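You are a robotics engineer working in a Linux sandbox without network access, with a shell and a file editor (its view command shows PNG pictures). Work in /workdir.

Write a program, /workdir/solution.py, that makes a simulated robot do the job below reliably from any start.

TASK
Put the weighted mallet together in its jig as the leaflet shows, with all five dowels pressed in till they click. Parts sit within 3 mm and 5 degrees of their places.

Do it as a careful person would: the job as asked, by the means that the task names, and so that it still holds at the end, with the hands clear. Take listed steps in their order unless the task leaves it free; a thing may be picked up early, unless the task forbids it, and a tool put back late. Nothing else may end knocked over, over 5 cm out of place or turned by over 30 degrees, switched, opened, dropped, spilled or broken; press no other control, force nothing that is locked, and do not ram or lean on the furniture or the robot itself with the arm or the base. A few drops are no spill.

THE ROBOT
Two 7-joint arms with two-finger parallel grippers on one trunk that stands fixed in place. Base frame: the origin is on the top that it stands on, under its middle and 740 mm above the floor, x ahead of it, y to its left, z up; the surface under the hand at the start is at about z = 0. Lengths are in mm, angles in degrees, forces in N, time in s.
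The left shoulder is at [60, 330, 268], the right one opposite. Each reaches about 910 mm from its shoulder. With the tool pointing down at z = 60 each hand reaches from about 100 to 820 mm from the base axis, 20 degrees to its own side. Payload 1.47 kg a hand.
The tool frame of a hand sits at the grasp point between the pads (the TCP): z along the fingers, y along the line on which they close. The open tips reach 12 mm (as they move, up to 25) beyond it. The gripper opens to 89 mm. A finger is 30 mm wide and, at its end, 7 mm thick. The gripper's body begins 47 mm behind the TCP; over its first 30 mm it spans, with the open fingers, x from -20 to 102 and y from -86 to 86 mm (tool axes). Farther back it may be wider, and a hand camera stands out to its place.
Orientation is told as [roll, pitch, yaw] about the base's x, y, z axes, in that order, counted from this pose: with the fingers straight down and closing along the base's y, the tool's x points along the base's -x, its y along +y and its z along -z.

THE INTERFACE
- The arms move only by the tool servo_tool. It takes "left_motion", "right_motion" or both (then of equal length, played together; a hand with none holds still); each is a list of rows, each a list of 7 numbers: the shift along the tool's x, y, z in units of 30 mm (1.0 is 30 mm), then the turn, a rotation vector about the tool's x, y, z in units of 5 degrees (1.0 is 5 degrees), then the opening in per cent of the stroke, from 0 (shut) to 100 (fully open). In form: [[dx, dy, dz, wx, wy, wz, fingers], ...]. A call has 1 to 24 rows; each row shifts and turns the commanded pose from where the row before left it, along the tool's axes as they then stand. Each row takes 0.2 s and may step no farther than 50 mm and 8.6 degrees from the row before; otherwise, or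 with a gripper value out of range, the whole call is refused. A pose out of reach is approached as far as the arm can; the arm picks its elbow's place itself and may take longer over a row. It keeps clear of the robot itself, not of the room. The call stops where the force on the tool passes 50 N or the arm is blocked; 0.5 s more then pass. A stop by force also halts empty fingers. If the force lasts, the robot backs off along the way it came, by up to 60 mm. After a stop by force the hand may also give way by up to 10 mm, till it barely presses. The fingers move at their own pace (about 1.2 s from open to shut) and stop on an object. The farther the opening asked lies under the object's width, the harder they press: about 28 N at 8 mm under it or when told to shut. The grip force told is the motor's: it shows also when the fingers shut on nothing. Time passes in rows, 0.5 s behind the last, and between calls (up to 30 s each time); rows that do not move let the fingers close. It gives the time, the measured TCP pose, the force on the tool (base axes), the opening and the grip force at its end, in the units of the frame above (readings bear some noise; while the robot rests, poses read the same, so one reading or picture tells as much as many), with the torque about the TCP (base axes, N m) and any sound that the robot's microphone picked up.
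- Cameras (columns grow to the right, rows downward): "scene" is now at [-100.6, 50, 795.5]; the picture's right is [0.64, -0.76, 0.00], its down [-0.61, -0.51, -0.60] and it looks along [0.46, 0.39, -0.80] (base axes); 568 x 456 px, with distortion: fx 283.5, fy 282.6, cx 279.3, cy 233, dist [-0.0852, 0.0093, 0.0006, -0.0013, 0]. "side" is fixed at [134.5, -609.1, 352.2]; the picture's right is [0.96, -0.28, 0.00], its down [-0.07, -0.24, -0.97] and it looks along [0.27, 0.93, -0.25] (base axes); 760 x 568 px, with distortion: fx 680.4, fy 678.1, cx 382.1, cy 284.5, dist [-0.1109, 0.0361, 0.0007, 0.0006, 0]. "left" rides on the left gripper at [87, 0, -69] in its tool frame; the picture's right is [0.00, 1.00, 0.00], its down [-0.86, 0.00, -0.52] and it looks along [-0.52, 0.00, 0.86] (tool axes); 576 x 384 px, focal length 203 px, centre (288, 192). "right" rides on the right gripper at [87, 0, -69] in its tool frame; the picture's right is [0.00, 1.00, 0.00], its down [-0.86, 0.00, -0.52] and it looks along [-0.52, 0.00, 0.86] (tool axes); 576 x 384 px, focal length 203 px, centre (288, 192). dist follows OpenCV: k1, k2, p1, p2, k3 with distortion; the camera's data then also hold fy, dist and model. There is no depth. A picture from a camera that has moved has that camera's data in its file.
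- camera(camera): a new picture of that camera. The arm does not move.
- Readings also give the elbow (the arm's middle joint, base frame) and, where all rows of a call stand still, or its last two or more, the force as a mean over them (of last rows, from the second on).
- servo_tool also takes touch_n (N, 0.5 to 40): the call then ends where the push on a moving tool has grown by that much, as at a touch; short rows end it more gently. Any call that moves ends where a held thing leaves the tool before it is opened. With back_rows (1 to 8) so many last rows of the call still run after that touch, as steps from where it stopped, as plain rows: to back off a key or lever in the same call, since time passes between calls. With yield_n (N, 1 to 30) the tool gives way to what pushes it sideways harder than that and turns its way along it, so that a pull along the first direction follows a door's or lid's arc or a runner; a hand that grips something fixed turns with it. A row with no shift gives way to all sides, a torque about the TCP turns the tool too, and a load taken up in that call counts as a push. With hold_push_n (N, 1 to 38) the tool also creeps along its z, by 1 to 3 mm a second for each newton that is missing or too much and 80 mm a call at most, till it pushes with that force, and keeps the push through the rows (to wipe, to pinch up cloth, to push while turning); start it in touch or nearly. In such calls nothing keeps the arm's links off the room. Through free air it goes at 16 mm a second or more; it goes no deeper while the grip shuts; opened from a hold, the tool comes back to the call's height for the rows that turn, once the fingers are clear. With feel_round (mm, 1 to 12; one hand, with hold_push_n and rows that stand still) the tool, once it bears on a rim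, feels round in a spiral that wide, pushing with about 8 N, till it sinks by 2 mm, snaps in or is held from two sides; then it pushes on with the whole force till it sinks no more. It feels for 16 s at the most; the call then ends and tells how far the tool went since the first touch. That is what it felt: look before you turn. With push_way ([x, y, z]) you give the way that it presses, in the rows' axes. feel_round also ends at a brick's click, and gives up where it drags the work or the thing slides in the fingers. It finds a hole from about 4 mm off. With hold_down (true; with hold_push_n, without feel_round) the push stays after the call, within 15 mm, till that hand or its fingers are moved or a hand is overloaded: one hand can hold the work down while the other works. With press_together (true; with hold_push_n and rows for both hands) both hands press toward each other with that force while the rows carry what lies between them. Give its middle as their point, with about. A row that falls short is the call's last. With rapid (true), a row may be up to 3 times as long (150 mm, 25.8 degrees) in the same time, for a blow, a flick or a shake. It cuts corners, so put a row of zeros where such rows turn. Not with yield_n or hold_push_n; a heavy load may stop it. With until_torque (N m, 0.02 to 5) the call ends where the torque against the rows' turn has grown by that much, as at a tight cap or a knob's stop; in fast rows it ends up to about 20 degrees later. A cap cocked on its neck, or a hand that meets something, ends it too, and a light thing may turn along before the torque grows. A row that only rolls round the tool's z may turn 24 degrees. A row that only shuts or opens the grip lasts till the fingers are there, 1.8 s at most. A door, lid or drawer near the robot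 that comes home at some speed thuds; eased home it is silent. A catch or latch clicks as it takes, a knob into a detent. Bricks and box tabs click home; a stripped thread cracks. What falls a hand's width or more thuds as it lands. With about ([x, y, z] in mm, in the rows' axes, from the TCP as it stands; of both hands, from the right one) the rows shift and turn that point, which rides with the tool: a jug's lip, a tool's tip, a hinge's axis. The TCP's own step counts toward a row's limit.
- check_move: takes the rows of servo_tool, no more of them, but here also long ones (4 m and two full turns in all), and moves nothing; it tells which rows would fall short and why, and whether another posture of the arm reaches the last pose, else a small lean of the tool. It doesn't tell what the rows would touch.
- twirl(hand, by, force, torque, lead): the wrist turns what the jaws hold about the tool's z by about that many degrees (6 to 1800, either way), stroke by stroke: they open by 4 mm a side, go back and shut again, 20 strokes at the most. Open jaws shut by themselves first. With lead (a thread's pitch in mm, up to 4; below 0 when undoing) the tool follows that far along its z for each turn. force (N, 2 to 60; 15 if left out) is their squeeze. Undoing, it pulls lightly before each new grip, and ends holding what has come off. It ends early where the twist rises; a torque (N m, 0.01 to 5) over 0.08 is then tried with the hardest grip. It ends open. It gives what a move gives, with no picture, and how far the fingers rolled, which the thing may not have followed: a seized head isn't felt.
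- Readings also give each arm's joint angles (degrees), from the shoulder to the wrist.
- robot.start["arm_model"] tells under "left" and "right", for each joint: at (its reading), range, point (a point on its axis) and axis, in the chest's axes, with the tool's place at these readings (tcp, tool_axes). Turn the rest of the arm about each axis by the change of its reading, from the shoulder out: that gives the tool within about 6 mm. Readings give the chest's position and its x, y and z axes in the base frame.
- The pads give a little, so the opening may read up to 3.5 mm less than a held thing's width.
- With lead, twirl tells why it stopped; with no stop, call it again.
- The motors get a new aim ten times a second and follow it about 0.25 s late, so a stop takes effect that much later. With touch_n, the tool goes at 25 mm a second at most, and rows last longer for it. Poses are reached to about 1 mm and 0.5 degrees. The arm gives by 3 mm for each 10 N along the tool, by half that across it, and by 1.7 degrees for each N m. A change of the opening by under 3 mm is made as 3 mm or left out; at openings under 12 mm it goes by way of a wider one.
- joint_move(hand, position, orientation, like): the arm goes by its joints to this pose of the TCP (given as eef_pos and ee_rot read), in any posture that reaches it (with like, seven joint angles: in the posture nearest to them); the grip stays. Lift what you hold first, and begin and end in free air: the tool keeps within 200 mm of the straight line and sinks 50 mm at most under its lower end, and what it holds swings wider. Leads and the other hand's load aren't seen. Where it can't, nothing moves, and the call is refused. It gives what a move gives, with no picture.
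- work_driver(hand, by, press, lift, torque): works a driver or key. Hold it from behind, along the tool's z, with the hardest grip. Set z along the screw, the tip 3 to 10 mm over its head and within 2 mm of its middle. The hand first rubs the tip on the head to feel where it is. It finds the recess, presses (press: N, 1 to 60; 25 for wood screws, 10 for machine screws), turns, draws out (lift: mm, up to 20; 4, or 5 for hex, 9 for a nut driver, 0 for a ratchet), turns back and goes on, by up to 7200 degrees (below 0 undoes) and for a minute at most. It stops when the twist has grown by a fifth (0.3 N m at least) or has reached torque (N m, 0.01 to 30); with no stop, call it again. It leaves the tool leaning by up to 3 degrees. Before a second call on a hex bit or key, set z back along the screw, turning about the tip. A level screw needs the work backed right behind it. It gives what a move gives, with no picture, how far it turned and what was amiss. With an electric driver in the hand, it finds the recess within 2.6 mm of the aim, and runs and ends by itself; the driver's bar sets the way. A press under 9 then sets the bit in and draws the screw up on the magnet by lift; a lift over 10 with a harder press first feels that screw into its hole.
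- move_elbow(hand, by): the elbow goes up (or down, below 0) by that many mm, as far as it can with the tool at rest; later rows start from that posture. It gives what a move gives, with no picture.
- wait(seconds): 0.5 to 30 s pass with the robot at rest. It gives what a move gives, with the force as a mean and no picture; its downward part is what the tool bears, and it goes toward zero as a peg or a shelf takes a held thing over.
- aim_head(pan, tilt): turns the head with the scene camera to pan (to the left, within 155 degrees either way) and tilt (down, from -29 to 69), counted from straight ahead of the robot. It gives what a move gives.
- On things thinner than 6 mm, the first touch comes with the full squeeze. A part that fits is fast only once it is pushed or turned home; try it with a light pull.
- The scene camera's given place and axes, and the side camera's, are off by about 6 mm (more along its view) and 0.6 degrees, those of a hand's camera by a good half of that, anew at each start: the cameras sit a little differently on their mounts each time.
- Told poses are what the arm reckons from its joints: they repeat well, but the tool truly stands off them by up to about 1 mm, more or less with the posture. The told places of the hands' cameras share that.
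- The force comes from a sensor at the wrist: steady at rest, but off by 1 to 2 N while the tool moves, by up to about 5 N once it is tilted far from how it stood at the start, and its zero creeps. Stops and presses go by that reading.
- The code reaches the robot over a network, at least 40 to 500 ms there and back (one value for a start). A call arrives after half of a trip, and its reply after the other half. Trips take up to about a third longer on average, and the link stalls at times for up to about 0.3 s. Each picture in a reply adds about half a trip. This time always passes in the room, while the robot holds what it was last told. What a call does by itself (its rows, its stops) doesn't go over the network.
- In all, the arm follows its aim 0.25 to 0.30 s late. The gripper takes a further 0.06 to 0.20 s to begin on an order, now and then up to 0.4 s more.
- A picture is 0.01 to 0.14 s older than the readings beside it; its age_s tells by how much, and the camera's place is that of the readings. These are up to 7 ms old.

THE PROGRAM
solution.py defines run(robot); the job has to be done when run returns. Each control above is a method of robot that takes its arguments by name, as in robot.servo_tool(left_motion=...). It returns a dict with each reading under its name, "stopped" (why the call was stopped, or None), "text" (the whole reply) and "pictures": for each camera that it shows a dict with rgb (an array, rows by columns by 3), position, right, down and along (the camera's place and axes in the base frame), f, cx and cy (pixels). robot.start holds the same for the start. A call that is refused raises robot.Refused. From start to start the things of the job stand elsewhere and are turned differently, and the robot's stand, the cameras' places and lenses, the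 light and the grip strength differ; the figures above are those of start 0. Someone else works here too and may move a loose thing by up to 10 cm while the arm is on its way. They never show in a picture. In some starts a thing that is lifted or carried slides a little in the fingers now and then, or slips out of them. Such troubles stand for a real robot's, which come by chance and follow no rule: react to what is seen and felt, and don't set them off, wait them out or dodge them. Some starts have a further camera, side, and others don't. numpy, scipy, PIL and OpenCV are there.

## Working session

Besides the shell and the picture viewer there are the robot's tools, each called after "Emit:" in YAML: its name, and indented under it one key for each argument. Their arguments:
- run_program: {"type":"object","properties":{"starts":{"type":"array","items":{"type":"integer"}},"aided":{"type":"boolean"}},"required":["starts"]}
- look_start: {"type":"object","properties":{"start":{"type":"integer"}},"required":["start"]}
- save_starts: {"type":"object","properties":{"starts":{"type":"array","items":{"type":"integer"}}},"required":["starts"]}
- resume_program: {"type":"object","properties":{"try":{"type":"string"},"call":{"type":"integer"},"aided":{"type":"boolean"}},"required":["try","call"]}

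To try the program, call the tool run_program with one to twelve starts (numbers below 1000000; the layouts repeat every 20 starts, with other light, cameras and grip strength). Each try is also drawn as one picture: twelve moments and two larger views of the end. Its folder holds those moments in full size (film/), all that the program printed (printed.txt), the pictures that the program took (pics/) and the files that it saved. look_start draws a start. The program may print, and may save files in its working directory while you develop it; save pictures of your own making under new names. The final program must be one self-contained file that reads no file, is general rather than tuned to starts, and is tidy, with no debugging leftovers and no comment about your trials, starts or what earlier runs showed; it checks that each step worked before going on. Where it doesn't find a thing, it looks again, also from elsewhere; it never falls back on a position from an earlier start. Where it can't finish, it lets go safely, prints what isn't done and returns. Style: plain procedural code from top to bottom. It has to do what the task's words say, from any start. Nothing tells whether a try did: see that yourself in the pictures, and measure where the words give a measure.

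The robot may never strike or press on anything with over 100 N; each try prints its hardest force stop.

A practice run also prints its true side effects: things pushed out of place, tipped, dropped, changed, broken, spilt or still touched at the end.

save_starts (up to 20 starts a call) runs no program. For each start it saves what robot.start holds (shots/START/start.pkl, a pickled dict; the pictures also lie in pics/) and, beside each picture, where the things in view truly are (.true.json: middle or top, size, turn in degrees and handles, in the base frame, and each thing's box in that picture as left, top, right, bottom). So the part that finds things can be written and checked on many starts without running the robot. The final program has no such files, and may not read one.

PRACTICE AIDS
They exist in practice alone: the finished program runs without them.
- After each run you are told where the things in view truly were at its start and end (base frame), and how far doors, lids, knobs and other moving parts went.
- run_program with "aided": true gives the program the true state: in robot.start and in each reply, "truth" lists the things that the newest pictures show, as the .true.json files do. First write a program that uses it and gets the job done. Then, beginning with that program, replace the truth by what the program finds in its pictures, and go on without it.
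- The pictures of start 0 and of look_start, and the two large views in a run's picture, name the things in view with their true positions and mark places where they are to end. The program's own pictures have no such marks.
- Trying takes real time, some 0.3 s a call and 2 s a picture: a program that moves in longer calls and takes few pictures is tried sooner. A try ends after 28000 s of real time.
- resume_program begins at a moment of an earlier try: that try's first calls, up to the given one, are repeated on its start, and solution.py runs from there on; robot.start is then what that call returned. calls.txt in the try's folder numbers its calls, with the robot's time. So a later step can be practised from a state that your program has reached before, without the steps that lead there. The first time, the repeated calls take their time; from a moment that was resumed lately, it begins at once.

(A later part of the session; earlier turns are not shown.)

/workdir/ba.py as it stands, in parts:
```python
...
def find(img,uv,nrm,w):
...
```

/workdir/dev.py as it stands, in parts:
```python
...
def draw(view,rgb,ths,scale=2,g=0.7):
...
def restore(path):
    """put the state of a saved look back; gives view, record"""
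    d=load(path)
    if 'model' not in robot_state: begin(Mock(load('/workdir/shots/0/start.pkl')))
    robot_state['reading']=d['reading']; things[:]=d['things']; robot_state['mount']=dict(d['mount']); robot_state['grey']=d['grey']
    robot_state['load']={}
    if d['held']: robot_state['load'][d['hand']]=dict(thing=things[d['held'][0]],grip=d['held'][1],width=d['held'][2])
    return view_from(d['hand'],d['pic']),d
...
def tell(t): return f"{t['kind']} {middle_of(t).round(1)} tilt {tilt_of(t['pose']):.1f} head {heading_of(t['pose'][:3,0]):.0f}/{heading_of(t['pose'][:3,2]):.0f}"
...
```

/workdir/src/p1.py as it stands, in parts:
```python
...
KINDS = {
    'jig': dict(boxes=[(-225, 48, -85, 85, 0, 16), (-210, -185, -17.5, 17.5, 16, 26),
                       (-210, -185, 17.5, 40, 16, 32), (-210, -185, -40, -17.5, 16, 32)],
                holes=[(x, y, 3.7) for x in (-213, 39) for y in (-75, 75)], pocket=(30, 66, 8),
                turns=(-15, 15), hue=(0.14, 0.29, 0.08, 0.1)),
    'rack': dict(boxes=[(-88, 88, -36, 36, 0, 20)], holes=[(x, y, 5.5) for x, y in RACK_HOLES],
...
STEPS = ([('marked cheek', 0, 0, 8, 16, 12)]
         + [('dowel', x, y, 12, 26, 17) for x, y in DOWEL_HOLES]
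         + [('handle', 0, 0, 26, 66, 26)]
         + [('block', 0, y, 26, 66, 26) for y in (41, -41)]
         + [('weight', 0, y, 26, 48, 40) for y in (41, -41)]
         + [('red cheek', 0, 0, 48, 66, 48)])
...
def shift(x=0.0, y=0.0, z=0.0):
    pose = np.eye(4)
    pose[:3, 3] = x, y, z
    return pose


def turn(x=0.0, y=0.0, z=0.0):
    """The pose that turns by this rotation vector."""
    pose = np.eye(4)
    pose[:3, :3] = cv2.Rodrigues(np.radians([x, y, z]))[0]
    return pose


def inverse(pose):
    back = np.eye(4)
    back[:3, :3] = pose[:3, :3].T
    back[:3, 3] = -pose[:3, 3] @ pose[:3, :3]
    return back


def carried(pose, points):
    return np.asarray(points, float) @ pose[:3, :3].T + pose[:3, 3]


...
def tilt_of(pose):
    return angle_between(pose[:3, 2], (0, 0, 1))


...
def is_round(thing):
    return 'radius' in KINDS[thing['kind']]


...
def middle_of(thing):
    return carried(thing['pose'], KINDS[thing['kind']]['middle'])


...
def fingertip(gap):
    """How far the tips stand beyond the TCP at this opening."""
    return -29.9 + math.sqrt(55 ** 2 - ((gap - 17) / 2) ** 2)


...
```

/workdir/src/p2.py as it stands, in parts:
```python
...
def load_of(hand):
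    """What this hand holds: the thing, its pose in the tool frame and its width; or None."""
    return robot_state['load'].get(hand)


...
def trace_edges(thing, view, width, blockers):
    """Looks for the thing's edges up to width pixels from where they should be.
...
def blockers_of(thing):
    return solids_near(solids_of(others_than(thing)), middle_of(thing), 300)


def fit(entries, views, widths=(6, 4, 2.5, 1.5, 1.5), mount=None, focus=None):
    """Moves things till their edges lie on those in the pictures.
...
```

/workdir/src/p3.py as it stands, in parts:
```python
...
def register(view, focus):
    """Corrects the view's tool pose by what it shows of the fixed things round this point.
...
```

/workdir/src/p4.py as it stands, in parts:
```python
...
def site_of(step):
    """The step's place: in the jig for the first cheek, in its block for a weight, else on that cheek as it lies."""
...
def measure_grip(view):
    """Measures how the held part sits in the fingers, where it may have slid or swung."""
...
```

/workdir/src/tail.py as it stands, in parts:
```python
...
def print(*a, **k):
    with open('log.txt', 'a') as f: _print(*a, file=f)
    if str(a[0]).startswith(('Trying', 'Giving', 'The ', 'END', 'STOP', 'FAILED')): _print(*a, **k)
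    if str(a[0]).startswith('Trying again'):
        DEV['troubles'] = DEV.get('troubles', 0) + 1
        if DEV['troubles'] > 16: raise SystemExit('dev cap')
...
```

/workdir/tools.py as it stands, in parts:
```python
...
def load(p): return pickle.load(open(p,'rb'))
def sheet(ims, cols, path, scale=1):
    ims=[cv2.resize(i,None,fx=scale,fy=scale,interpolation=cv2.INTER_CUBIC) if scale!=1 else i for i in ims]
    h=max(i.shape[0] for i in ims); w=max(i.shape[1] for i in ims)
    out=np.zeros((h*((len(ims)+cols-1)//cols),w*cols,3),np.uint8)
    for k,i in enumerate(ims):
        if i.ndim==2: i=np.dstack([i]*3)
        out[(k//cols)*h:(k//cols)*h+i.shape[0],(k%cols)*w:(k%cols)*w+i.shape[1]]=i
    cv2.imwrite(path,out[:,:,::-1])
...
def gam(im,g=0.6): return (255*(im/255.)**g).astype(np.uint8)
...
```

```bash
cd /workdir && cat > t41.py <<'EOF'
exec(open('dev.py').read())
ims=[]
for n in (29,30,31,32):
    v,d=restore(f'runs/032_start731/v{n:03d}.pkl')
    step=[s for s in STEPS if s[0]=='dowel' and s[1:3]==(19.5,41)][0]
    site=site_of(step)
    register(v, site['frame'][:3,3]); s=measure_grip(v)
    raw=cv2.resize(gam(np.asarray(d['pic']['rgb']),0.7),None,fx=5,fy=5,interpolation=cv2.INTER_CUBIC)
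    im=draw(v,d['pic']['rgb'],[load_of('left')['thing']],5)
    ims.append(np.hstack([raw[100*5:270*5,258*5:318*5],im[100*5:270*5,258*5:318*5]]))
    print(n,s,tell(load_of('left')['thing']))
sheet(ims,4,'v/a.png')
EOF
python t41.py
```

```text
29 0.5948709811928822 dowel [484.5 392.3  60. ] tilt 0.3 head 0/-155
30 0.6467625114502382 dowel [484.8 391.7  65.5] tilt 6.8 head 0/-179
31 0.636345342705337 dowel [483.9 390.9  60. ] tilt 0.3 head 0/40
32 0.5691860073523658 dowel [483.8 391.6  62.5] tilt 5.0 head 0/-1
```

View /workdir/v/a.png

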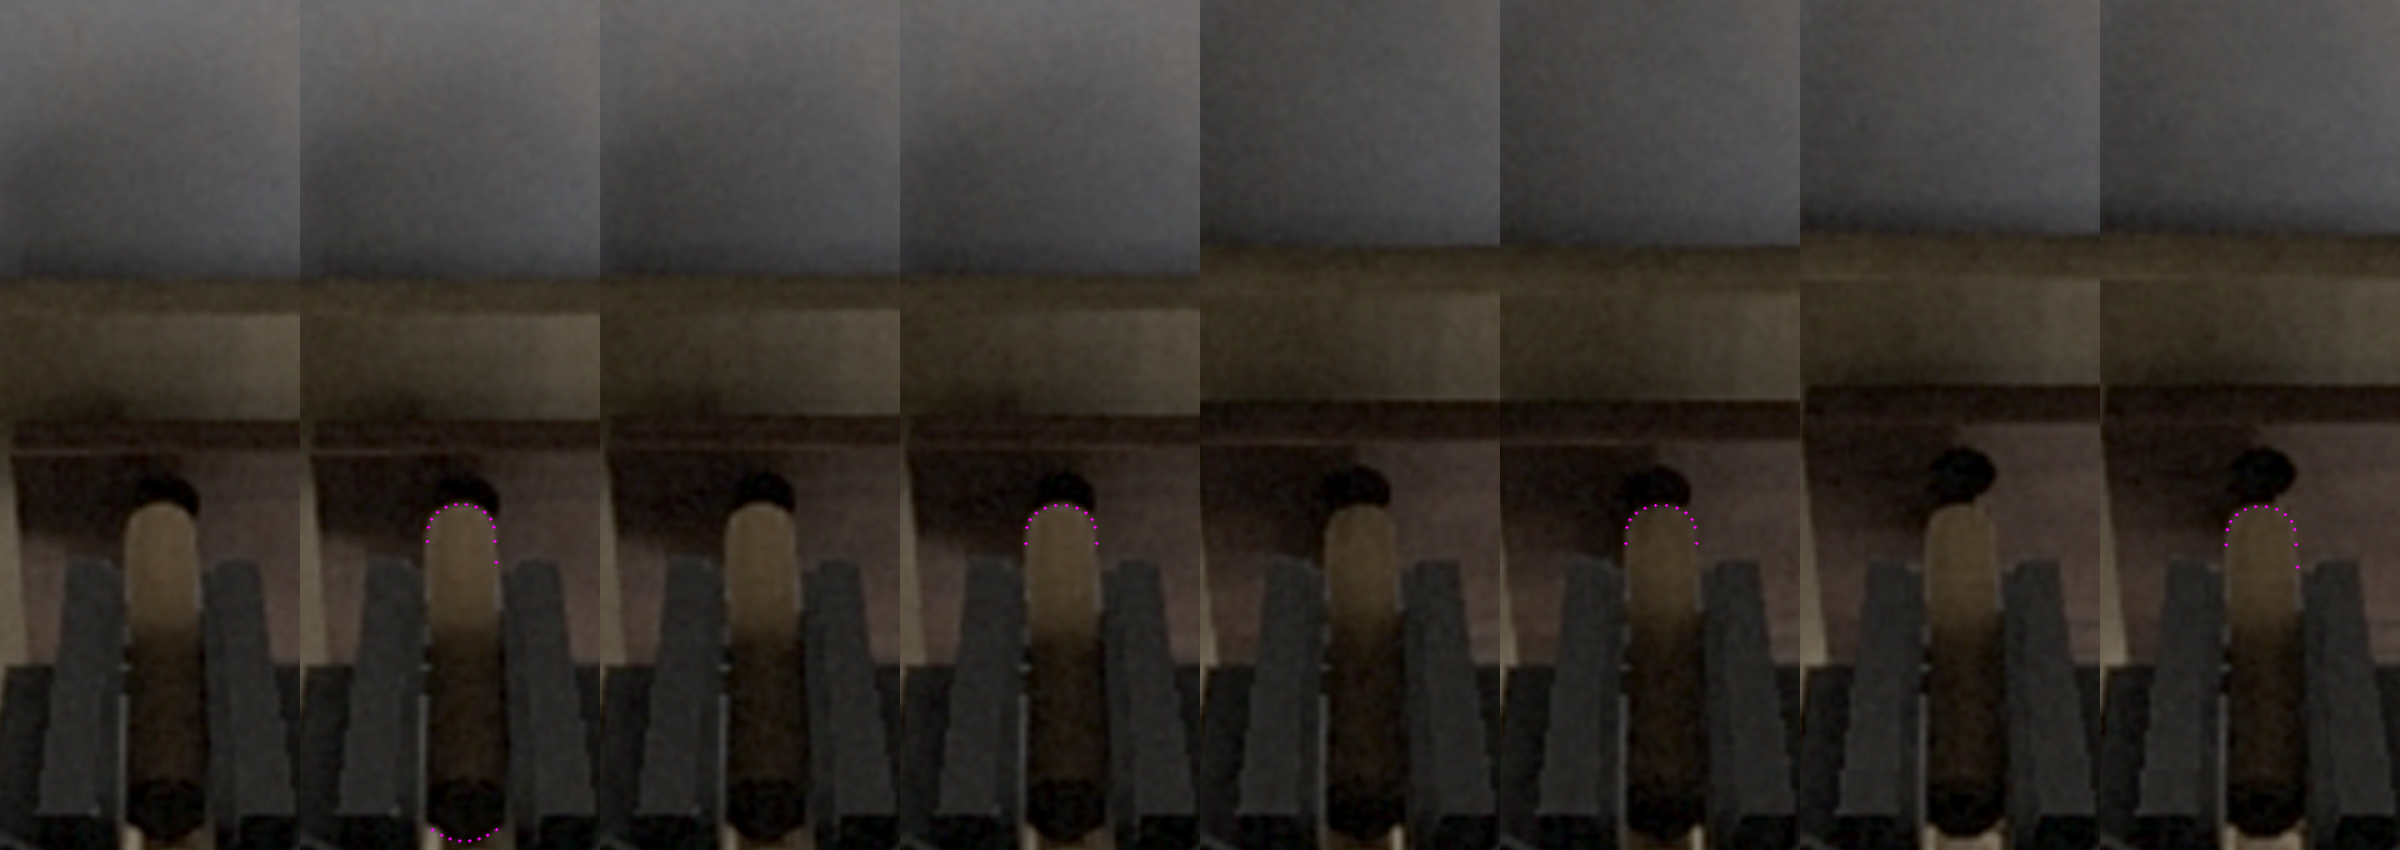

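```bash
cd /workdir && cat > t42.py <<'EOF'
exec(open('dev.py').read())
import glob, sys
from multiprocessing import Pool
NAMES = {'marked cheek': 'marked cheek', 'red cheek': 'red cheek', 'handle': 'mallet handle', 'block': 'core block', 'weight': 'brass weight', 'dowel': 'dowel'}
def one(path):
    try:
        d=load(path)
        if d['tag'][0]!='aim_at' or not d['held']: return None
        view,d=restore(path)
        ld=load_of(view['hand']); part=ld['thing']; tool=view['tool']; pads=shift(z=fingertip(ld['width'])-6)
        tr=None
        if d['truth']:
            c=[i for i in d['truth'] if i['name']==NAMES[part['kind']]]
            if c:
                i=min(c,key=lambda i: np.linalg.norm(middle_of(part)-i['centre'])); tr=(np.array(i['centre'],float),i['tilt'])
        H=[]; m0=carried(tool@ld['grip'],KINDS[part['kind']]['middle'])
        for slide,swing in itertools.product((0,4,8,13,-4,-8),(0,6,-6,14,-14)):
            part['pose']=tool@shift(z=slide)@pads@turn(y=swing)@inverse(pads)@ld['grip']
            fit([(part,tool[:3,:3],(0.8,0.4,2.5,0.3,1.0,0 if is_round(part) else 0.4))],[view],(4,2.5,1.5,1.5))
            pts,_,off,clear=trace_edges(part,view,2,blockers_of(part))
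            H.append((slide,swing,float((clear*np.exp(-0.5*(off/0.9)**2)).sum()),len(pts),middle_of(part),tilt_of(part['pose']),inverse(tool)@part['pose']))
        return dict(path=path,kind=part['kind'],H=H,truth=tr,m0=m0,grip=ld['grip'],tool=tool)
    except Exception as e:
        return None
paths=sorted(p for r in ('023','024','025','026','027','028','029','030','031','032') for p in glob.glob(f'runs/{r}_*/v*.pkl'))
with Pool(2) as pool: R=[r for r in pool.map(one,paths,chunksize=8) if r]
pickle.dump(R,open('grips.pkl','wb')); print(len(paths),len(R),sum(r['truth'] is not None for r in R))
EOF
time python t42.py
```

```text
1432 534 212
real	2m9.212s
user	4m8.818s
sys	0m4.143s
```

```bash
cd /workdir && cat > t43.py <<'EOF'
import pickle, numpy as np
R=pickle.load(open('grips.pkl','rb'))
def old(H): return max(H,key=lambda h:h[2]/(h[3]+3)-0.03*(h[0]!=0)-0.05*(h[1]!=0))
def summ(a,b,c=0):
    def f(H):
        n=H[0][3]+3
        return max(H,key=lambda h:h[2]/n-a*(h[0]!=0)-b*(h[1]!=0)-c*(h[0]<0))
    return f
def mixed(a,b,c=0):
    def f(H):
        n=H[0][3]+3
        return max(H,key=lambda h:h[2]/max(n,h[3]+3)-a*(h[0]!=0)-b*(h[1]!=0)-c*(h[0]<0))
    return f
rules=dict(old=old,plain=lambda H:H[0],sum=summ(0.03,0.05),mixed=mixed(0.03,0.05),mixed2=mixed(0.06,0.08))
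for name,rule in rules.items():
    E=[]
    for r in R:
        if r['truth']:
            h=rule(r['H']); t=min(r['truth'][1],180-r['truth'][1])
            E.append((np.linalg.norm(h[4]-r['truth'][0]),abs(h[5]-t)))
    E=np.array(E); print(name,'pos>3',(E[:,0]>3).sum(),'pos>4.5',(E[:,0]>4.5).sum(),'tilt>3',(E[:,1]>3).sum(),'non-plain picks',sum(rule(r['H']) is not r['H'][0] for r in R))
for r in R:
    hs=[rule(r['H']) for rule in rules.values()]
    bad=r['truth'] and max(np.linalg.norm(h[4]-r['truth'][0]) for h in hs)>3.2
    if bad or max(np.linalg.norm(h[4]-hs[1][4])+abs(h[5]-hs[1][5])/3 for h in hs)>1.5:
        ref=r['truth'][0] if r['truth'] else r['m0']
        print(r['path'][5:-4].replace('_start',' '),r['kind'][:5],'T%d'%r['truth'][1] if r['truth'] else '--',' | '.join(f"{h[0]},{h[1]} {h[2]:.0f}/{h[3]} e{np.linalg.norm(h[4]-ref):.1f} t{h[5]:.0f}" for h in (hs[1],hs[0],hs[2],hs[3])))
EOF
python t43.py
```

```text
old pos>3 17 pos>4.5 16 tilt>3 16 non-plain picks 26
plain pos>3 17 pos>4.5 14 tilt>3 23 non-plain picks 0
sum pos>3 10 pos>4.5 8 tilt>3 18 non-plain picks 32
mixed pos>3 17 pos>4.5 16 tilt>3 17 non-plain picks 21
mixed2 pos>3 17 pos>4.5 15 tilt>3 18 non-plain picks 17
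030 109/v034 dowel T7 0,0 10/24 e1.8 t0 | 0,-6 17/24 e1.0 t7 | 0,-6 17/24 e1.0 t7 | 0,-6 17/24 e1.0 t7
030 305/v026 dowel T8 0,0 11/22 e3.4 t0 | 0,-6 18/22 e2.5 t7 | 0,-6 18/22 e2.5 t7 | 0,-6 18/22 e2.5 t7
030 305/v039 dowel T9 0,0 11/24 e3.0 t0 | -8,0 16/20 e4.6 t1 | -8,0 16/20 e4.6 t1 | -8,0 16/20 e4.6 t1
030 305/v040 dowel T9 0,0 13/20 e4.3 t0 | -4,6 16/20 e7.5 t6 | 8,0 17/24 e3.2 t1 | -4,6 16/20 e7.5 t6
030 305/v041 dowel T14 0,0 14/20 e8.4 t0 | 0,0 14/20 e8.4 t0 | 8,-6 17/24 e2.0 t5 | 0,0 14/20 e8.4 t0
030 305/v042 dowel T14 0,0 9/20 e7.6 t0 | 13,6 18/26 e7.1 t6 | 13,6 18/26 e7.1 t6 | 13,6 18/26 e7.1 t6
030 305/v043 dowel T20 0,0 9/25 e7.2 t0 | 0,14 17/30 e8.2 t13 | 0,14 17/30 e8.2 t13 | 0,14 17/30 e8.2 t13
030 326/v016 dowel T6 0,0 10/24 e1.2 t0 | 0,-6 17/24 e1.1 t6 | 0,-6 17/24 e1.1 t6 | 0,-6 17/24 e1.1 t6
030 326/v023 dowel T6 0,0 11/24 e1.8 t0 | 0,-6 16/24 e0.7 t6 | 0,-6 16/24 e0.7 t6 | 0,-6 16/24 e0.7 t6
030 326/v040 dowel T9 0,0 6/24 e2.3 t0 | -8,0 14/22 e4.4 t2 | -8,0 14/22 e4.4 t2 | -8,0 14/22 e4.4 t2
030 326/v041 dowel T7 0,0 14/22 e5.2 t0 | -8,6 16/20 e9.1 t6 | 8,0 15/25 e2.5 t1 | 0,0 14/22 e5.2 t0
030 326/v042 dowel T13 0,0 14/21 e9.1 t0 | 0,0 14/21 e9.1 t0 | 0,0 14/21 e9.1 t0 | 0,0 14/21 e9.1 t0
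030 326/v043 dowel T13 0,0 13/20 e9.1 t0 | 0,0 13/20 e9.1 t0 | 0,0 13/20 e9.1 t0 | 0,0 13/20 e9.1 t0
030 326/v044 dowel T13 0,0 9/20 e8.7 t0 | 0,-6 14/20 e6.9 t6 | 0,-6 14/20 e6.9 t6 | 0,-6 14/20 e6.9 t6
030 326/v045 dowel T8 0,0 13/20 e7.0 t0 | -4,6 14/19 e10.2 t6 | 8,0 16/24 e1.6 t0 | 0,0 13/20 e7.0 t0
030 326/v046 dowel T13 0,0 13/21 e9.8 t0 | 0,0 13/21 e9.8 t0 | 0,0 13/21 e9.8 t0 | 0,0 13/21 e9.8 t0
030 326/v047 dowel T13 0,0 13/19 e9.9 t0 | 0,0 13/19 e9.9 t0 | 8,-6 15/24 e2.5 t5 | 0,0 13/19 e9.9 t0
030 326/v048 dowel T13 0,0 9/21 e9.8 t0 | 0,-6 14/19 e8.5 t5 | 13,6 17/26 e5.0 t5 | 0,-6 14/19 e8.5 t5
030 326/v049 dowel T8 0,0 12/20 e7.5 t0 | 0,0 12/20 e7.5 t0 | 8,0 14/23 e1.8 t0 | 0,0 12/20 e7.5 t0
030 326/v050 dowel T8 0,0 11/20 e9.2 t1 | 0,0 11/20 e9.2 t1 | 8,0 14/25 e1.4 t1 | 0,0 11/20 e9.2 t1
030 326/v051 dowel T8 0,0 11/20 e7.8 t0 | -4,6 13/19 e11.0 t6 | 8,0 13/24 e2.1 t0 | -4,6 13/19 e11.0 t6
030 368/v020 dowel T8 0,0 10/26 e2.0 t0 | 0,-6 13/24 e0.5 t7 | 0,-6 13/24 e0.5 t7 | 0,-6 13/24 e0.5 t7
030 368/v035 dowel T3 0,0 15/25 e1.1 t2 | 0,-6 18/25 e1.4 t5 | 0,-6 18/25 e1.4 t5 | 0,-6 18/25 e1.4 t5
031 610/v124 weigh T180 0,0 23/36 e1.5 t0 | 0,-6 23/33 e1.3 t6 | 0,0 23/36 e1.5 t0 | 0,0 23/36 e1.5 t0
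031 610/v125 weigh T173 0,0 18/30 e0.8 t0 | 0,0 18/30 e0.8 t0 | 0,14 20/35 e0.6 t14 | 0,0 18/30 e0.8 t0
032 710/v084 weigh -- 0,0 27/44 e0.6 t0 | 0,-6 31/44 e1.3 t6 | 0,-6 31/44 e1.3 t6 | 0,-6 31/44 e1.3 t6
032 731/v030 dowel -- 0,0 15/21 e0.8 t1 | -8,6 16/19 e5.6 t7 | 0,0 15/21 e0.8 t1 | 0,0 15/21 e0.8 t1
032 731/v032 dowel -- 0,0 9/19 e0.3 t0 | 0,-6 14/20 e1.6 t5 | 13,14 17/27 e9.8 t14 | 0,-6 14/20 e1.6 t5
032 731/v033 dowel -- 0,0 14/19 e1.1 t1 | -4,6 16/19 e3.1 t6 | 4,0 15/21 e3.2 t2 | -4,6 16/19 e3.1 t6
032 731/v035 dowel -- 0,0 9/19 e0.3 t0 | 0,-6 14/19 e2.1 t6 | 13,14 16/27 e10.2 t14 | 0,-6 14/19 e2.1 t6
032 731/v036 dowel -- 0,0 14/20 e0.3 t0 | -4,6 16/19 e3.5 t6 | -4,6 16/19 e3.5 t6 | -4,6 16/19 e3.5 t6
032 731/v038 dowel -- 0,0 8/17 e1.2 t0 | 0,-6 15/19 e2.0 t7 | 13,14 16/27 e10.6 t14 | 0,-6 15/19 e2.0 t7
032 731/v039 dowel -- 0,0 13/18 e0.5 t1 | -4,6 14/17 e4.4 t7 | 4,0 14/20 e3.3 t1 | -4,6 14/17 e4.4 t7
032 752/v021 dowel -- 0,0 18/22 e0.1 t0 | 0,0 18/22 e0.1 t0 | 0,14 20/28 e2.4 t13 | 0,0 18/22 e0.1 t0
```

```bash
cd /workdir && python - <<'EOF'
import glob,re
n=0
for f in sorted(glob.glob('runs/0*/log.txt')):
    prev=''
    for l in open(f):
        if l.startswith('  pick') or l.startswith('  lowered'): prev=l.split()[0]
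        m=re.match(r'  grip ([\d.]+) d \[(.*?)\] rot \[(.*?)\].*?\] (\w+ ?\w*) \[',l) 
        if m:
            n+=1
            d=[float(x) for x in m[2].split(',')]; r=[float(x) for x in m[3].split(',')]
            if prev!='lowered' and (max(map(abs,d))>2.2 or max(map(abs,r))>2.2): print(f[5:-8],prev,m[1],d,r,m[4],l[l.find('|'):].strip() if '|' in l else '')
            if prev=='pick': prev='again'
print(n)
EOF
```

```text
016_start101 pick 0.65 [0.6, 0.0, 4.0] [0.0, -6.3, -0.0] block | err [-0.1, 0.2, 0.3] dyaw 0.1 ttilt 7
016_start104 pick 0.61 [-0.1, -0.0, 0.7] [-0.0, -6.1, 0.0] weight | err [0.1, 0.4, -0.1] ttilt 0
016_start106 pick 0.86 [0.0, 0.2, 4.2] [-0.0, 0.0, 0.1] red cheek | err [-0.1, -0.5, -0.0] dyaw -0.4 ttilt 0
016_start110 pick 0.79 [-0.9, 0.1, 3.5] [0.0, 4.1, 0.0] block | err [-0.5, 0.4, -0.5] dyaw -0.2 ttilt 4
016_start110 pick 0.64 [-1.1, 0.1, 0.3] [-0.0, -5.9, 0.0] weight | err [-0.3, -0.5, -0.2] ttilt 0
016_start111 pick 0.73 [-0.6, 0.0, 1.8] [0.0, -3.6, -0.1] block | err [-0.9, 0.8, -0.2] dyaw 0.2 ttilt 4
016_start113 pick 0.72 [-0.1, 0.0, 2.4] [0.0, -0.6, 0.1] marked cheek | err [-0.2, 0.4, -0.2] dyaw -0.1 ttilt 0
018_start102 again 0.45 [-1.2, -0.1, 10.8] [0.1, -5.3, -0.0] dowel | err [0.2, 0.2, 1.5] ttilt 0
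018_start102 again 0.72 [2.1, 0.2, 0.0] [-0.1, 5.4, -0.0] dowel | err [1.2, 0.7, 1.8] ttilt 6
018_start102 pick 0.71 [0.5, 0.0, 2.3] [0.0, -4.1, -0.0] block | err [-0.2, 0.7, 0.4] dyaw 0.4 ttilt 4
018_start103 pick 0.52 [-0.7, 0.1, -1.3] [0.0, -6.1, -0.0] weight | err [-0.3, 0.2, 1.0] ttilt 0
018_start103 again 0.49 [1.0, 0.1, -1.6] [0.0, 6.1, 0.0] weight | err [-0.4, 0.4, 2.8] ttilt 7
018_start108 pick 0.83 [-0.2, 0.1, 7.5] [0.0, 0.2, 0.0] red cheek | err [0.4, 0.3, 0.6] dyaw 0.2 ttilt 0
018_start115 pick 0.77 [-0.3, -0.0, 6.7] [0.1, -1.3, 0.1] marked cheek | err [-0.1, -0.3, -0.5] dyaw -0.3 ttilt 2
018_start115 pick 0.66 [-0.5, 0.1, 0.1] [-0.0, -6.2, 0.0] weight | err [0.4, 0.3, 0.1] ttilt 0
020_start125 again 0.79 [-0.0, -0.0, 1.7] [0.0, 2.5, 0.0] block | err [-0.0, -0.6, -0.0] dyaw 0.4 ttilt 3
020_start135 pick 0.57 [-0.8, 0.0, -0.0] [0.0, -5.9, -0.0] weight | err [0.7, -0.0, 0.1] ttilt 180
020_start135 pick 0.55 [-0.7, 0.0, 0.4] [-0.0, -5.9, 0.0] weight | err [0.1, 0.1, -0.0] ttilt 0
020_start138 pick 0.65 [-0.4, 0.1, -0.2] [0.0, -6.0, -0.0] weight | err [-0.2, -0.0, 0.9] ttilt 0
020_start138 pick 0.68 [-0.1, 0.1, 0.6] [0.0, -5.8, -0.0] weight | err [0.3, 0.3, 0.2] ttilt 0
021_start126 pick 0.63 [-1.0, -0.1, 2.7] [0.0, -1.0, -0.4] handle | err [0.8, -0.3, -1.8] dyaw 0.3 ttilt 0
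031_start610 pick 0.58 [0.3, 0.1, 1.2] [0.0, -6.0, -0.0] weight | err [-2.4, 0.8, -0.7] ttilt 180
032_start710 pick 0.62 [-0.8, 0.1, 1.0] [-0.0, -6.1, 0.0] weight 
032_start731 again 0.65 [1.1, -0.0, -5.5] [0.1, 6.5, 0.0] dowel 
032_start773 pick 0.71 [0.3, -0.4, 2.3] [-0.0, 0.9, 0.4] handle 
032_start815 pick 0.76 [-0.3, 0.0, 5.1] [0.0, 1.0, -0.2] handle 
1472
```

```bash
cd /workdir && cat > t44.py <<'EOF'
exec(open('dev.py').read())
import glob, sys
from multiprocessing import Pool
NAMES = {'marked cheek': 'marked cheek', 'red cheek': 'red cheek', 'handle': 'mallet handle', 'block': 'core block', 'weight': 'brass weight', 'dowel': 'dowel'}
def one(run):
    out=[]; grip0=None
    for path in sorted(glob.glob(run+'/v*.pkl')):
        d=load(path)
        if d['tag'][0]!='aim_at' or not d['held']: grip0=None; continue
        view,d=restore(path)
        ld=load_of(view['hand']); part=ld['thing']; tool=view['tool']; pads=shift(z=fingertip(ld['width'])-6)
        first=grip0 is None
        if first: grip0=ld['grip']
        tr=None
        if d['truth']:
            c=[i for i in d['truth'] if i['name']==NAMES[part['kind']]]
            if c:
                i=min(c,key=lambda i: np.linalg.norm(middle_of(part)-i['centre'])); tr=(np.array(i['centre'],float),i['tilt'])
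        H=[]; m0=carried(tool@grip0,KINDS[part['kind']]['middle'])
        for slide,swing in itertools.product((0,4,8,13,-4),(0,6,-6,13,-13)):
            part['pose']=tool@shift(z=slide)@pads@turn(y=swing)@inverse(pads)@grip0
            fit([(part,tool[:3,:3],(0.8,0.4,2.5,0.3,1.0,0 if is_round(part) else 0.4))],[view],(4,2.5,1.5,1.5))
            pts,_,off,clear=trace_edges(part,view,2,blockers_of(part))
            H.append((slide,swing,float((clear*np.exp(-0.5*(off/0.9)**2)).sum()),len(pts),middle_of(part),tilt_of(part['pose']),inverse(tool)@part['pose']))
        out.append(dict(path=path,kind=part['kind'],H=H,truth=tr,m0=m0,grip=grip0,tool=tool,first=first))
    return out
runs=sorted(p for r in ('016','018','020','021','023','024','025','026','027','028','029','030','031','032') for p in glob.glob(f'runs/{r}_*'))
def safe(run):
    try: return one(run)
    except Exception as e: print(run,repr(e)); return []
with Pool(2) as pool: R=[r for rs in pool.map(safe,runs,chunksize=1) for r in rs]
pickle.dump(R,open('grips2.pkl','wb')); print(len(R),sum(r['truth'] is not None for r in R))
EOF
time OMP_NUM_THREADS=1 python t44.py
```

```text
1472 1150
real	4m26.924s
user	8m38.604s
sys	0m7.620s
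```

```bash
cd /workdir && cat > t45.py <<'EOF'
import pickle, numpy as np
R=pickle.load(open('grips2.pkl','rb'))
def rule(den,a,b,c=9):
    def f(H):
        n=H[0][3]
        D={'mean':lambda h:h[3]+3,'sum':lambda h:n+3,'mixed':lambda h:max(n,h[3])+3}[den]
        return max(H,key=lambda h:h[2]/D(h)-a*(h[0]!=0)-b*(h[1]!=0)-c*(h[0]<0))
    return f
rules={'plain':lambda H:H[0]}
for den in ('mean','mixed','sum'):
    for a,b in ((0.03,0.05),(0.03,0.08),(0.06,0.08),(0.1,0.1),(0.1,0.06)):
        rules[den,a,b]=rule(den,a,b)
rules['mixed neg']=rule('mixed',0.06,0.08,0.05)
for name,rl in rules.items():
    E=[]
    for r in R:
        if r['truth']:
            h=rl(r['H']); t=min(r['truth'][1],180-r['truth'][1])
            E.append((np.linalg.norm(h[4]-r['truth'][0]),abs(h[5]-t)))
    E=np.array(E); print(name,'pos>3',(E[:,0]>3).sum(),'pos>4.5',(E[:,0]>4.5).sum(),'tilt>3',(E[:,1]>3).sum(),'non-plain unaided',sum(rl(r['H']) is not r['H'][0] for r in R if not r['truth']))
rl=rules['mixed',0.06,0.08]
for r in R:
    h=rl(r['H']); p=r['H'][0]
    if r['truth']:
        t=min(r['truth'][1],180-r['truth'][1]); show=np.linalg.norm(h[4]-r['truth'][0])>3 or abs(h[5]-t)>3
    else: show=h is not p
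    if show:
        ref=r['truth'][0] if r['truth'] else r['m0']
        print(r['path'][5:-4].replace('_start',' '),r['kind'][:5],'T%d'%r['truth'][1] if r['truth'] else '--',' | '.join(f"{h[0]},{h[1]} {h[2]:.1f}/{h[3]} e{np.linalg.norm(h[4]-ref):.1f} t{h[5]:.0f}" for h in (p,h)))
EOF
python t45.py
```

```text
plain pos>3 12 pos>4.5 5 tilt>3 32 non-plain unaided 0
('mean', 0.03, 0.05) pos>3 5 pos>4.5 0 tilt>3 30 non-plain unaided 2
('mean', 0.03, 0.08) pos>3 5 pos>4.5 0 tilt>3 24 non-plain unaided 1
('mean', 0.06, 0.08) pos>3 5 pos>4.5 0 tilt>3 24 non-plain unaided 1
('mean', 0.1, 0.1) pos>3 5 pos>4.5 0 tilt>3 18 non-plain unaided 0
('mean', 0.1, 0.06) pos>3 5 pos>4.5 0 tilt>3 27 non-plain unaided 2
('mixed', 0.03, 0.05) pos>3 5 pos>4.5 0 tilt>3 24 non-plain unaided 2
('mixed', 0.03, 0.08) pos>3 6 pos>4.5 0 tilt>3 22 non-plain unaided 1
('mixed', 0.06, 0.08) pos>3 6 pos>4.5 0 tilt>3 22 non-plain unaided 1
('mixed', 0.1, 0.1) pos>3 6 pos>4.5 0 tilt>3 19 non-plain unaided 0
('mixed', 0.1, 0.06) pos>3 6 pos>4.5 0 tilt>3 23 non-plain unaided 2
('sum', 0.03, 0.05) pos>3 5 pos>4.5 0 tilt>3 26 non-plain unaided 5
('sum', 0.03, 0.08) pos>3 6 pos>4.5 0 tilt>3 22 non-plain unaided 3
('sum', 0.06, 0.08) pos>3 6 pos>4.5 0 tilt>3 22 non-plain unaided 1
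('sum', 0.1, 0.1) pos>3 6 pos>4.5 0 tilt>3 19 non-plain unaided 0
('sum', 0.1, 0.06) pos>3 6 pos>4.5 0 tilt>3 25 non-plain unaided 3
mixed neg pos>3 7 pos>4.5 0 tilt>3 23 non-plain unaided 1
016 100/v016 dowel T1 0,0 23.1/28 e3.2 t0 | 0,0 23.1/28 e3.2 t0
016 106/v040 handl T1 0,0 78.6/119 e3.7 t2 | 0,0 78.6/119 e3.7 t2
016 110/v067 weigh T0 0,0 27.6/44 e0.7 t0 | 0,-6 32.6/44 e0.8 t6
016 110/v068 weigh T6 0,0 21.7/40 e0.9 t6 | 0,-6 26.0/40 e1.2 t0
016 110/v069 weigh T6 0,0 22.4/41 e0.6 t6 | 0,-6 26.5/41 e0.7 t0
018 102/v025 dowel T0 0,0 9.3/25 e13.7 t0 | 13,-6 16.7/27 e1.8 t5
018 103/v049 weigh T0 0,0 19.5/37 e1.4 t0 | 0,-6 23.0/37 e0.9 t6
030 305/v027 dowel T2 0,0 17.3/22 e2.7 t7 | 0,0 17.3/22 e2.7 t7
030 305/v040 dowel T9 0,0 17.2/24 e3.3 t1 | 0,0 17.2/24 e3.3 t1
030 305/v041 dowel T14 0,0 10.8/16 e2.4 t5 | 0,0 10.8/16 e2.4 t5
030 305/v042 dowel T14 0,0 9.2/24 e3.2 t5 | 0,6 16.8/25 e4.5 t2
030 305/v043 dowel T20 0,0 11.0/24 e3.3 t10 | 0,0 11.0/24 e3.3 t10
030 326/v041 dowel T7 0,0 15.5/25 e2.5 t2 | 0,0 15.5/25 e2.5 t2
030 326/v042 dowel T13 0,0 15.8/25 e2.2 t4 | 0,0 15.8/25 e2.2 t4
030 326/v043 dowel T13 0,0 15.9/25 e2.1 t4 | 0,0 15.9/25 e2.1 t4
030 326/v044 dowel T13 0,0 7.3/24 e2.7 t4 | 0,-13 11.4/24 e2.5 t17
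030 326/v045 dowel T8 0,0 16.7/25 e2.1 t1 | 0,0 16.7/25 e2.1 t1
030 326/v046 dowel T13 0,0 16.2/25 e1.8 t4 | 0,0 16.2/25 e1.8 t4
030 326/v047 dowel T13 0,0 16.7/25 e2.2 t4 | 0,0 16.7/25 e2.2 t4
030 326/v048 dowel T13 0,0 9.7/25 e2.2 t3 | 0,6 16.1/25 e3.4 t2
030 326/v049 dowel T8 0,0 15.4/25 e2.5 t1 | 0,0 15.4/25 e2.5 t1
030 326/v050 dowel T8 0,0 10.7/25 e1.8 t2 | 0,0 10.7/25 e1.8 t2
030 326/v051 dowel T8 0,0 13.1/24 e2.6 t1 | 0,0 13.1/24 e2.6 t1
030 368/v021 dowel T2 0,0 19.8/26 e2.0 t6 | 0,0 19.8/26 e2.0 t6
032 710/v084 weigh -- 0,0 26.9/44 e0.6 t0 | 0,-6 31.3/44 e1.3 t6
```

```bash
cd /workdir && cat ed.py && cat t24.py | head -40 && grep -n "wait\|camera" runs/032_start731/calls.txt | sed -n '185,200p' | cut -c1-150; grep -n "look 9[0-9] \|look 8[5-9] " runs/032_start731/log.txt
```

```text
import re
def _p(path): return '/workdir/src/'+(path if path.endswith('.py') else path+'.py')
def sub(path,a,b):
    p=open(_p(path)).read()
    assert p.count(a)==1,(p.count(a),a)
    open(_p(path),'w').write(p.replace(a,b))
def redef(path,name,text):
    p=open(_p(path)).read()
    m=re.compile(r'^def '+name+r'\(.*?\n(?=^\S|\Z)',re.S|re.M).search(p); assert m,name
    p=p[:m.start()]+(text.strip('\n')+'\n\n\n' if text.strip() else '')+p[m.end():]
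    open(_p(path),'w').write(p.rstrip('\n')+'\n')
exec(open('/workdir/dev.py').read())
import glob
for run in sorted(sum([glob.glob(g) for g in sys.argv[1:]],[])):
    s=int(run.split('start')[1]); J=true_jig(s)
    fs=sorted(glob.glob(f'{run}/v*.pkl'))
    if not fs: continue
    d=load(fs[-1])
    if not any(t['kind']=='red cheek' and np.linalg.norm(t['pose'][:2,3]-J)<6 for t in d['things']): continue
    tr={}
    for f in fs[::-1][:8]:
        cur={}
        for i in load(f)['truth'] or []: cur.setdefault(i['name'],[]).append(i)
        for k,v in cur.items():
            if len(v)>len(tr.get(k,[])): tr[k]=v
    out=f'{run[5:]:14s}'
    for name,offs in (('marked cheek',[(0,0)]),('mallet handle',[(-95,0)]),('core block',[(0,41),(0,-41)]),('brass weight',[(0,41),(0,-41)]),('red cheek',[(0,0)])):
        out+=f' |{name[:3]}'
        for o in offs:
            c=min(tr.get(name,[dict(centre=[0,0,0],yaw=0)]),key=lambda i:np.linalg.norm(np.array(i['centre'][:2])-J-o))
            e=np.array(c['centre'][:2])-J-o
            out+=f" {e[0]:+.0f},{e[1]:+.0f}"+(f"/{(c['yaw']+45)%90-45:+.0f}" if 'weight' not in name else '')
    print(out)
565:565 859.2 s wait
566:566 859.4 s camera
568:568 863.4 s wait
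569:569 863.5 s camera
572:572 897.9 s wait
573:573 898.0 s camera
575:575 901.5 s wait
576:576 901.7 s camera
578:578 905.2 s wait
579:579 905.4 s camera
582:582 916.8 s wait
583:583 916.9 s camera
585:585 920.5 s wait
586:586 920.6 s camera
588:588 924.2 s wait
589:589 924.3 s camera
291:    look 85 look_at [820s]
292:    look 86 look_at [824s]
293:    look 87 look_at [828s]
296:    look 88 look_at [837s]
297:    look 89 look_at [840s]
298:    look 90 look_at [843s]
300:    look 91 look_at [849s]
301:    look 92 look_at [854s]
302:    look 93 look_at [859s]
303:    look 94 look_at [863s]
306:    look 95 look_at [898s]
307:    look 96 look_at [902s]
308:    look 97 look_at [905s]
313:    look 98 look_at [917s]
314:    look 99 look_at [920s]
```

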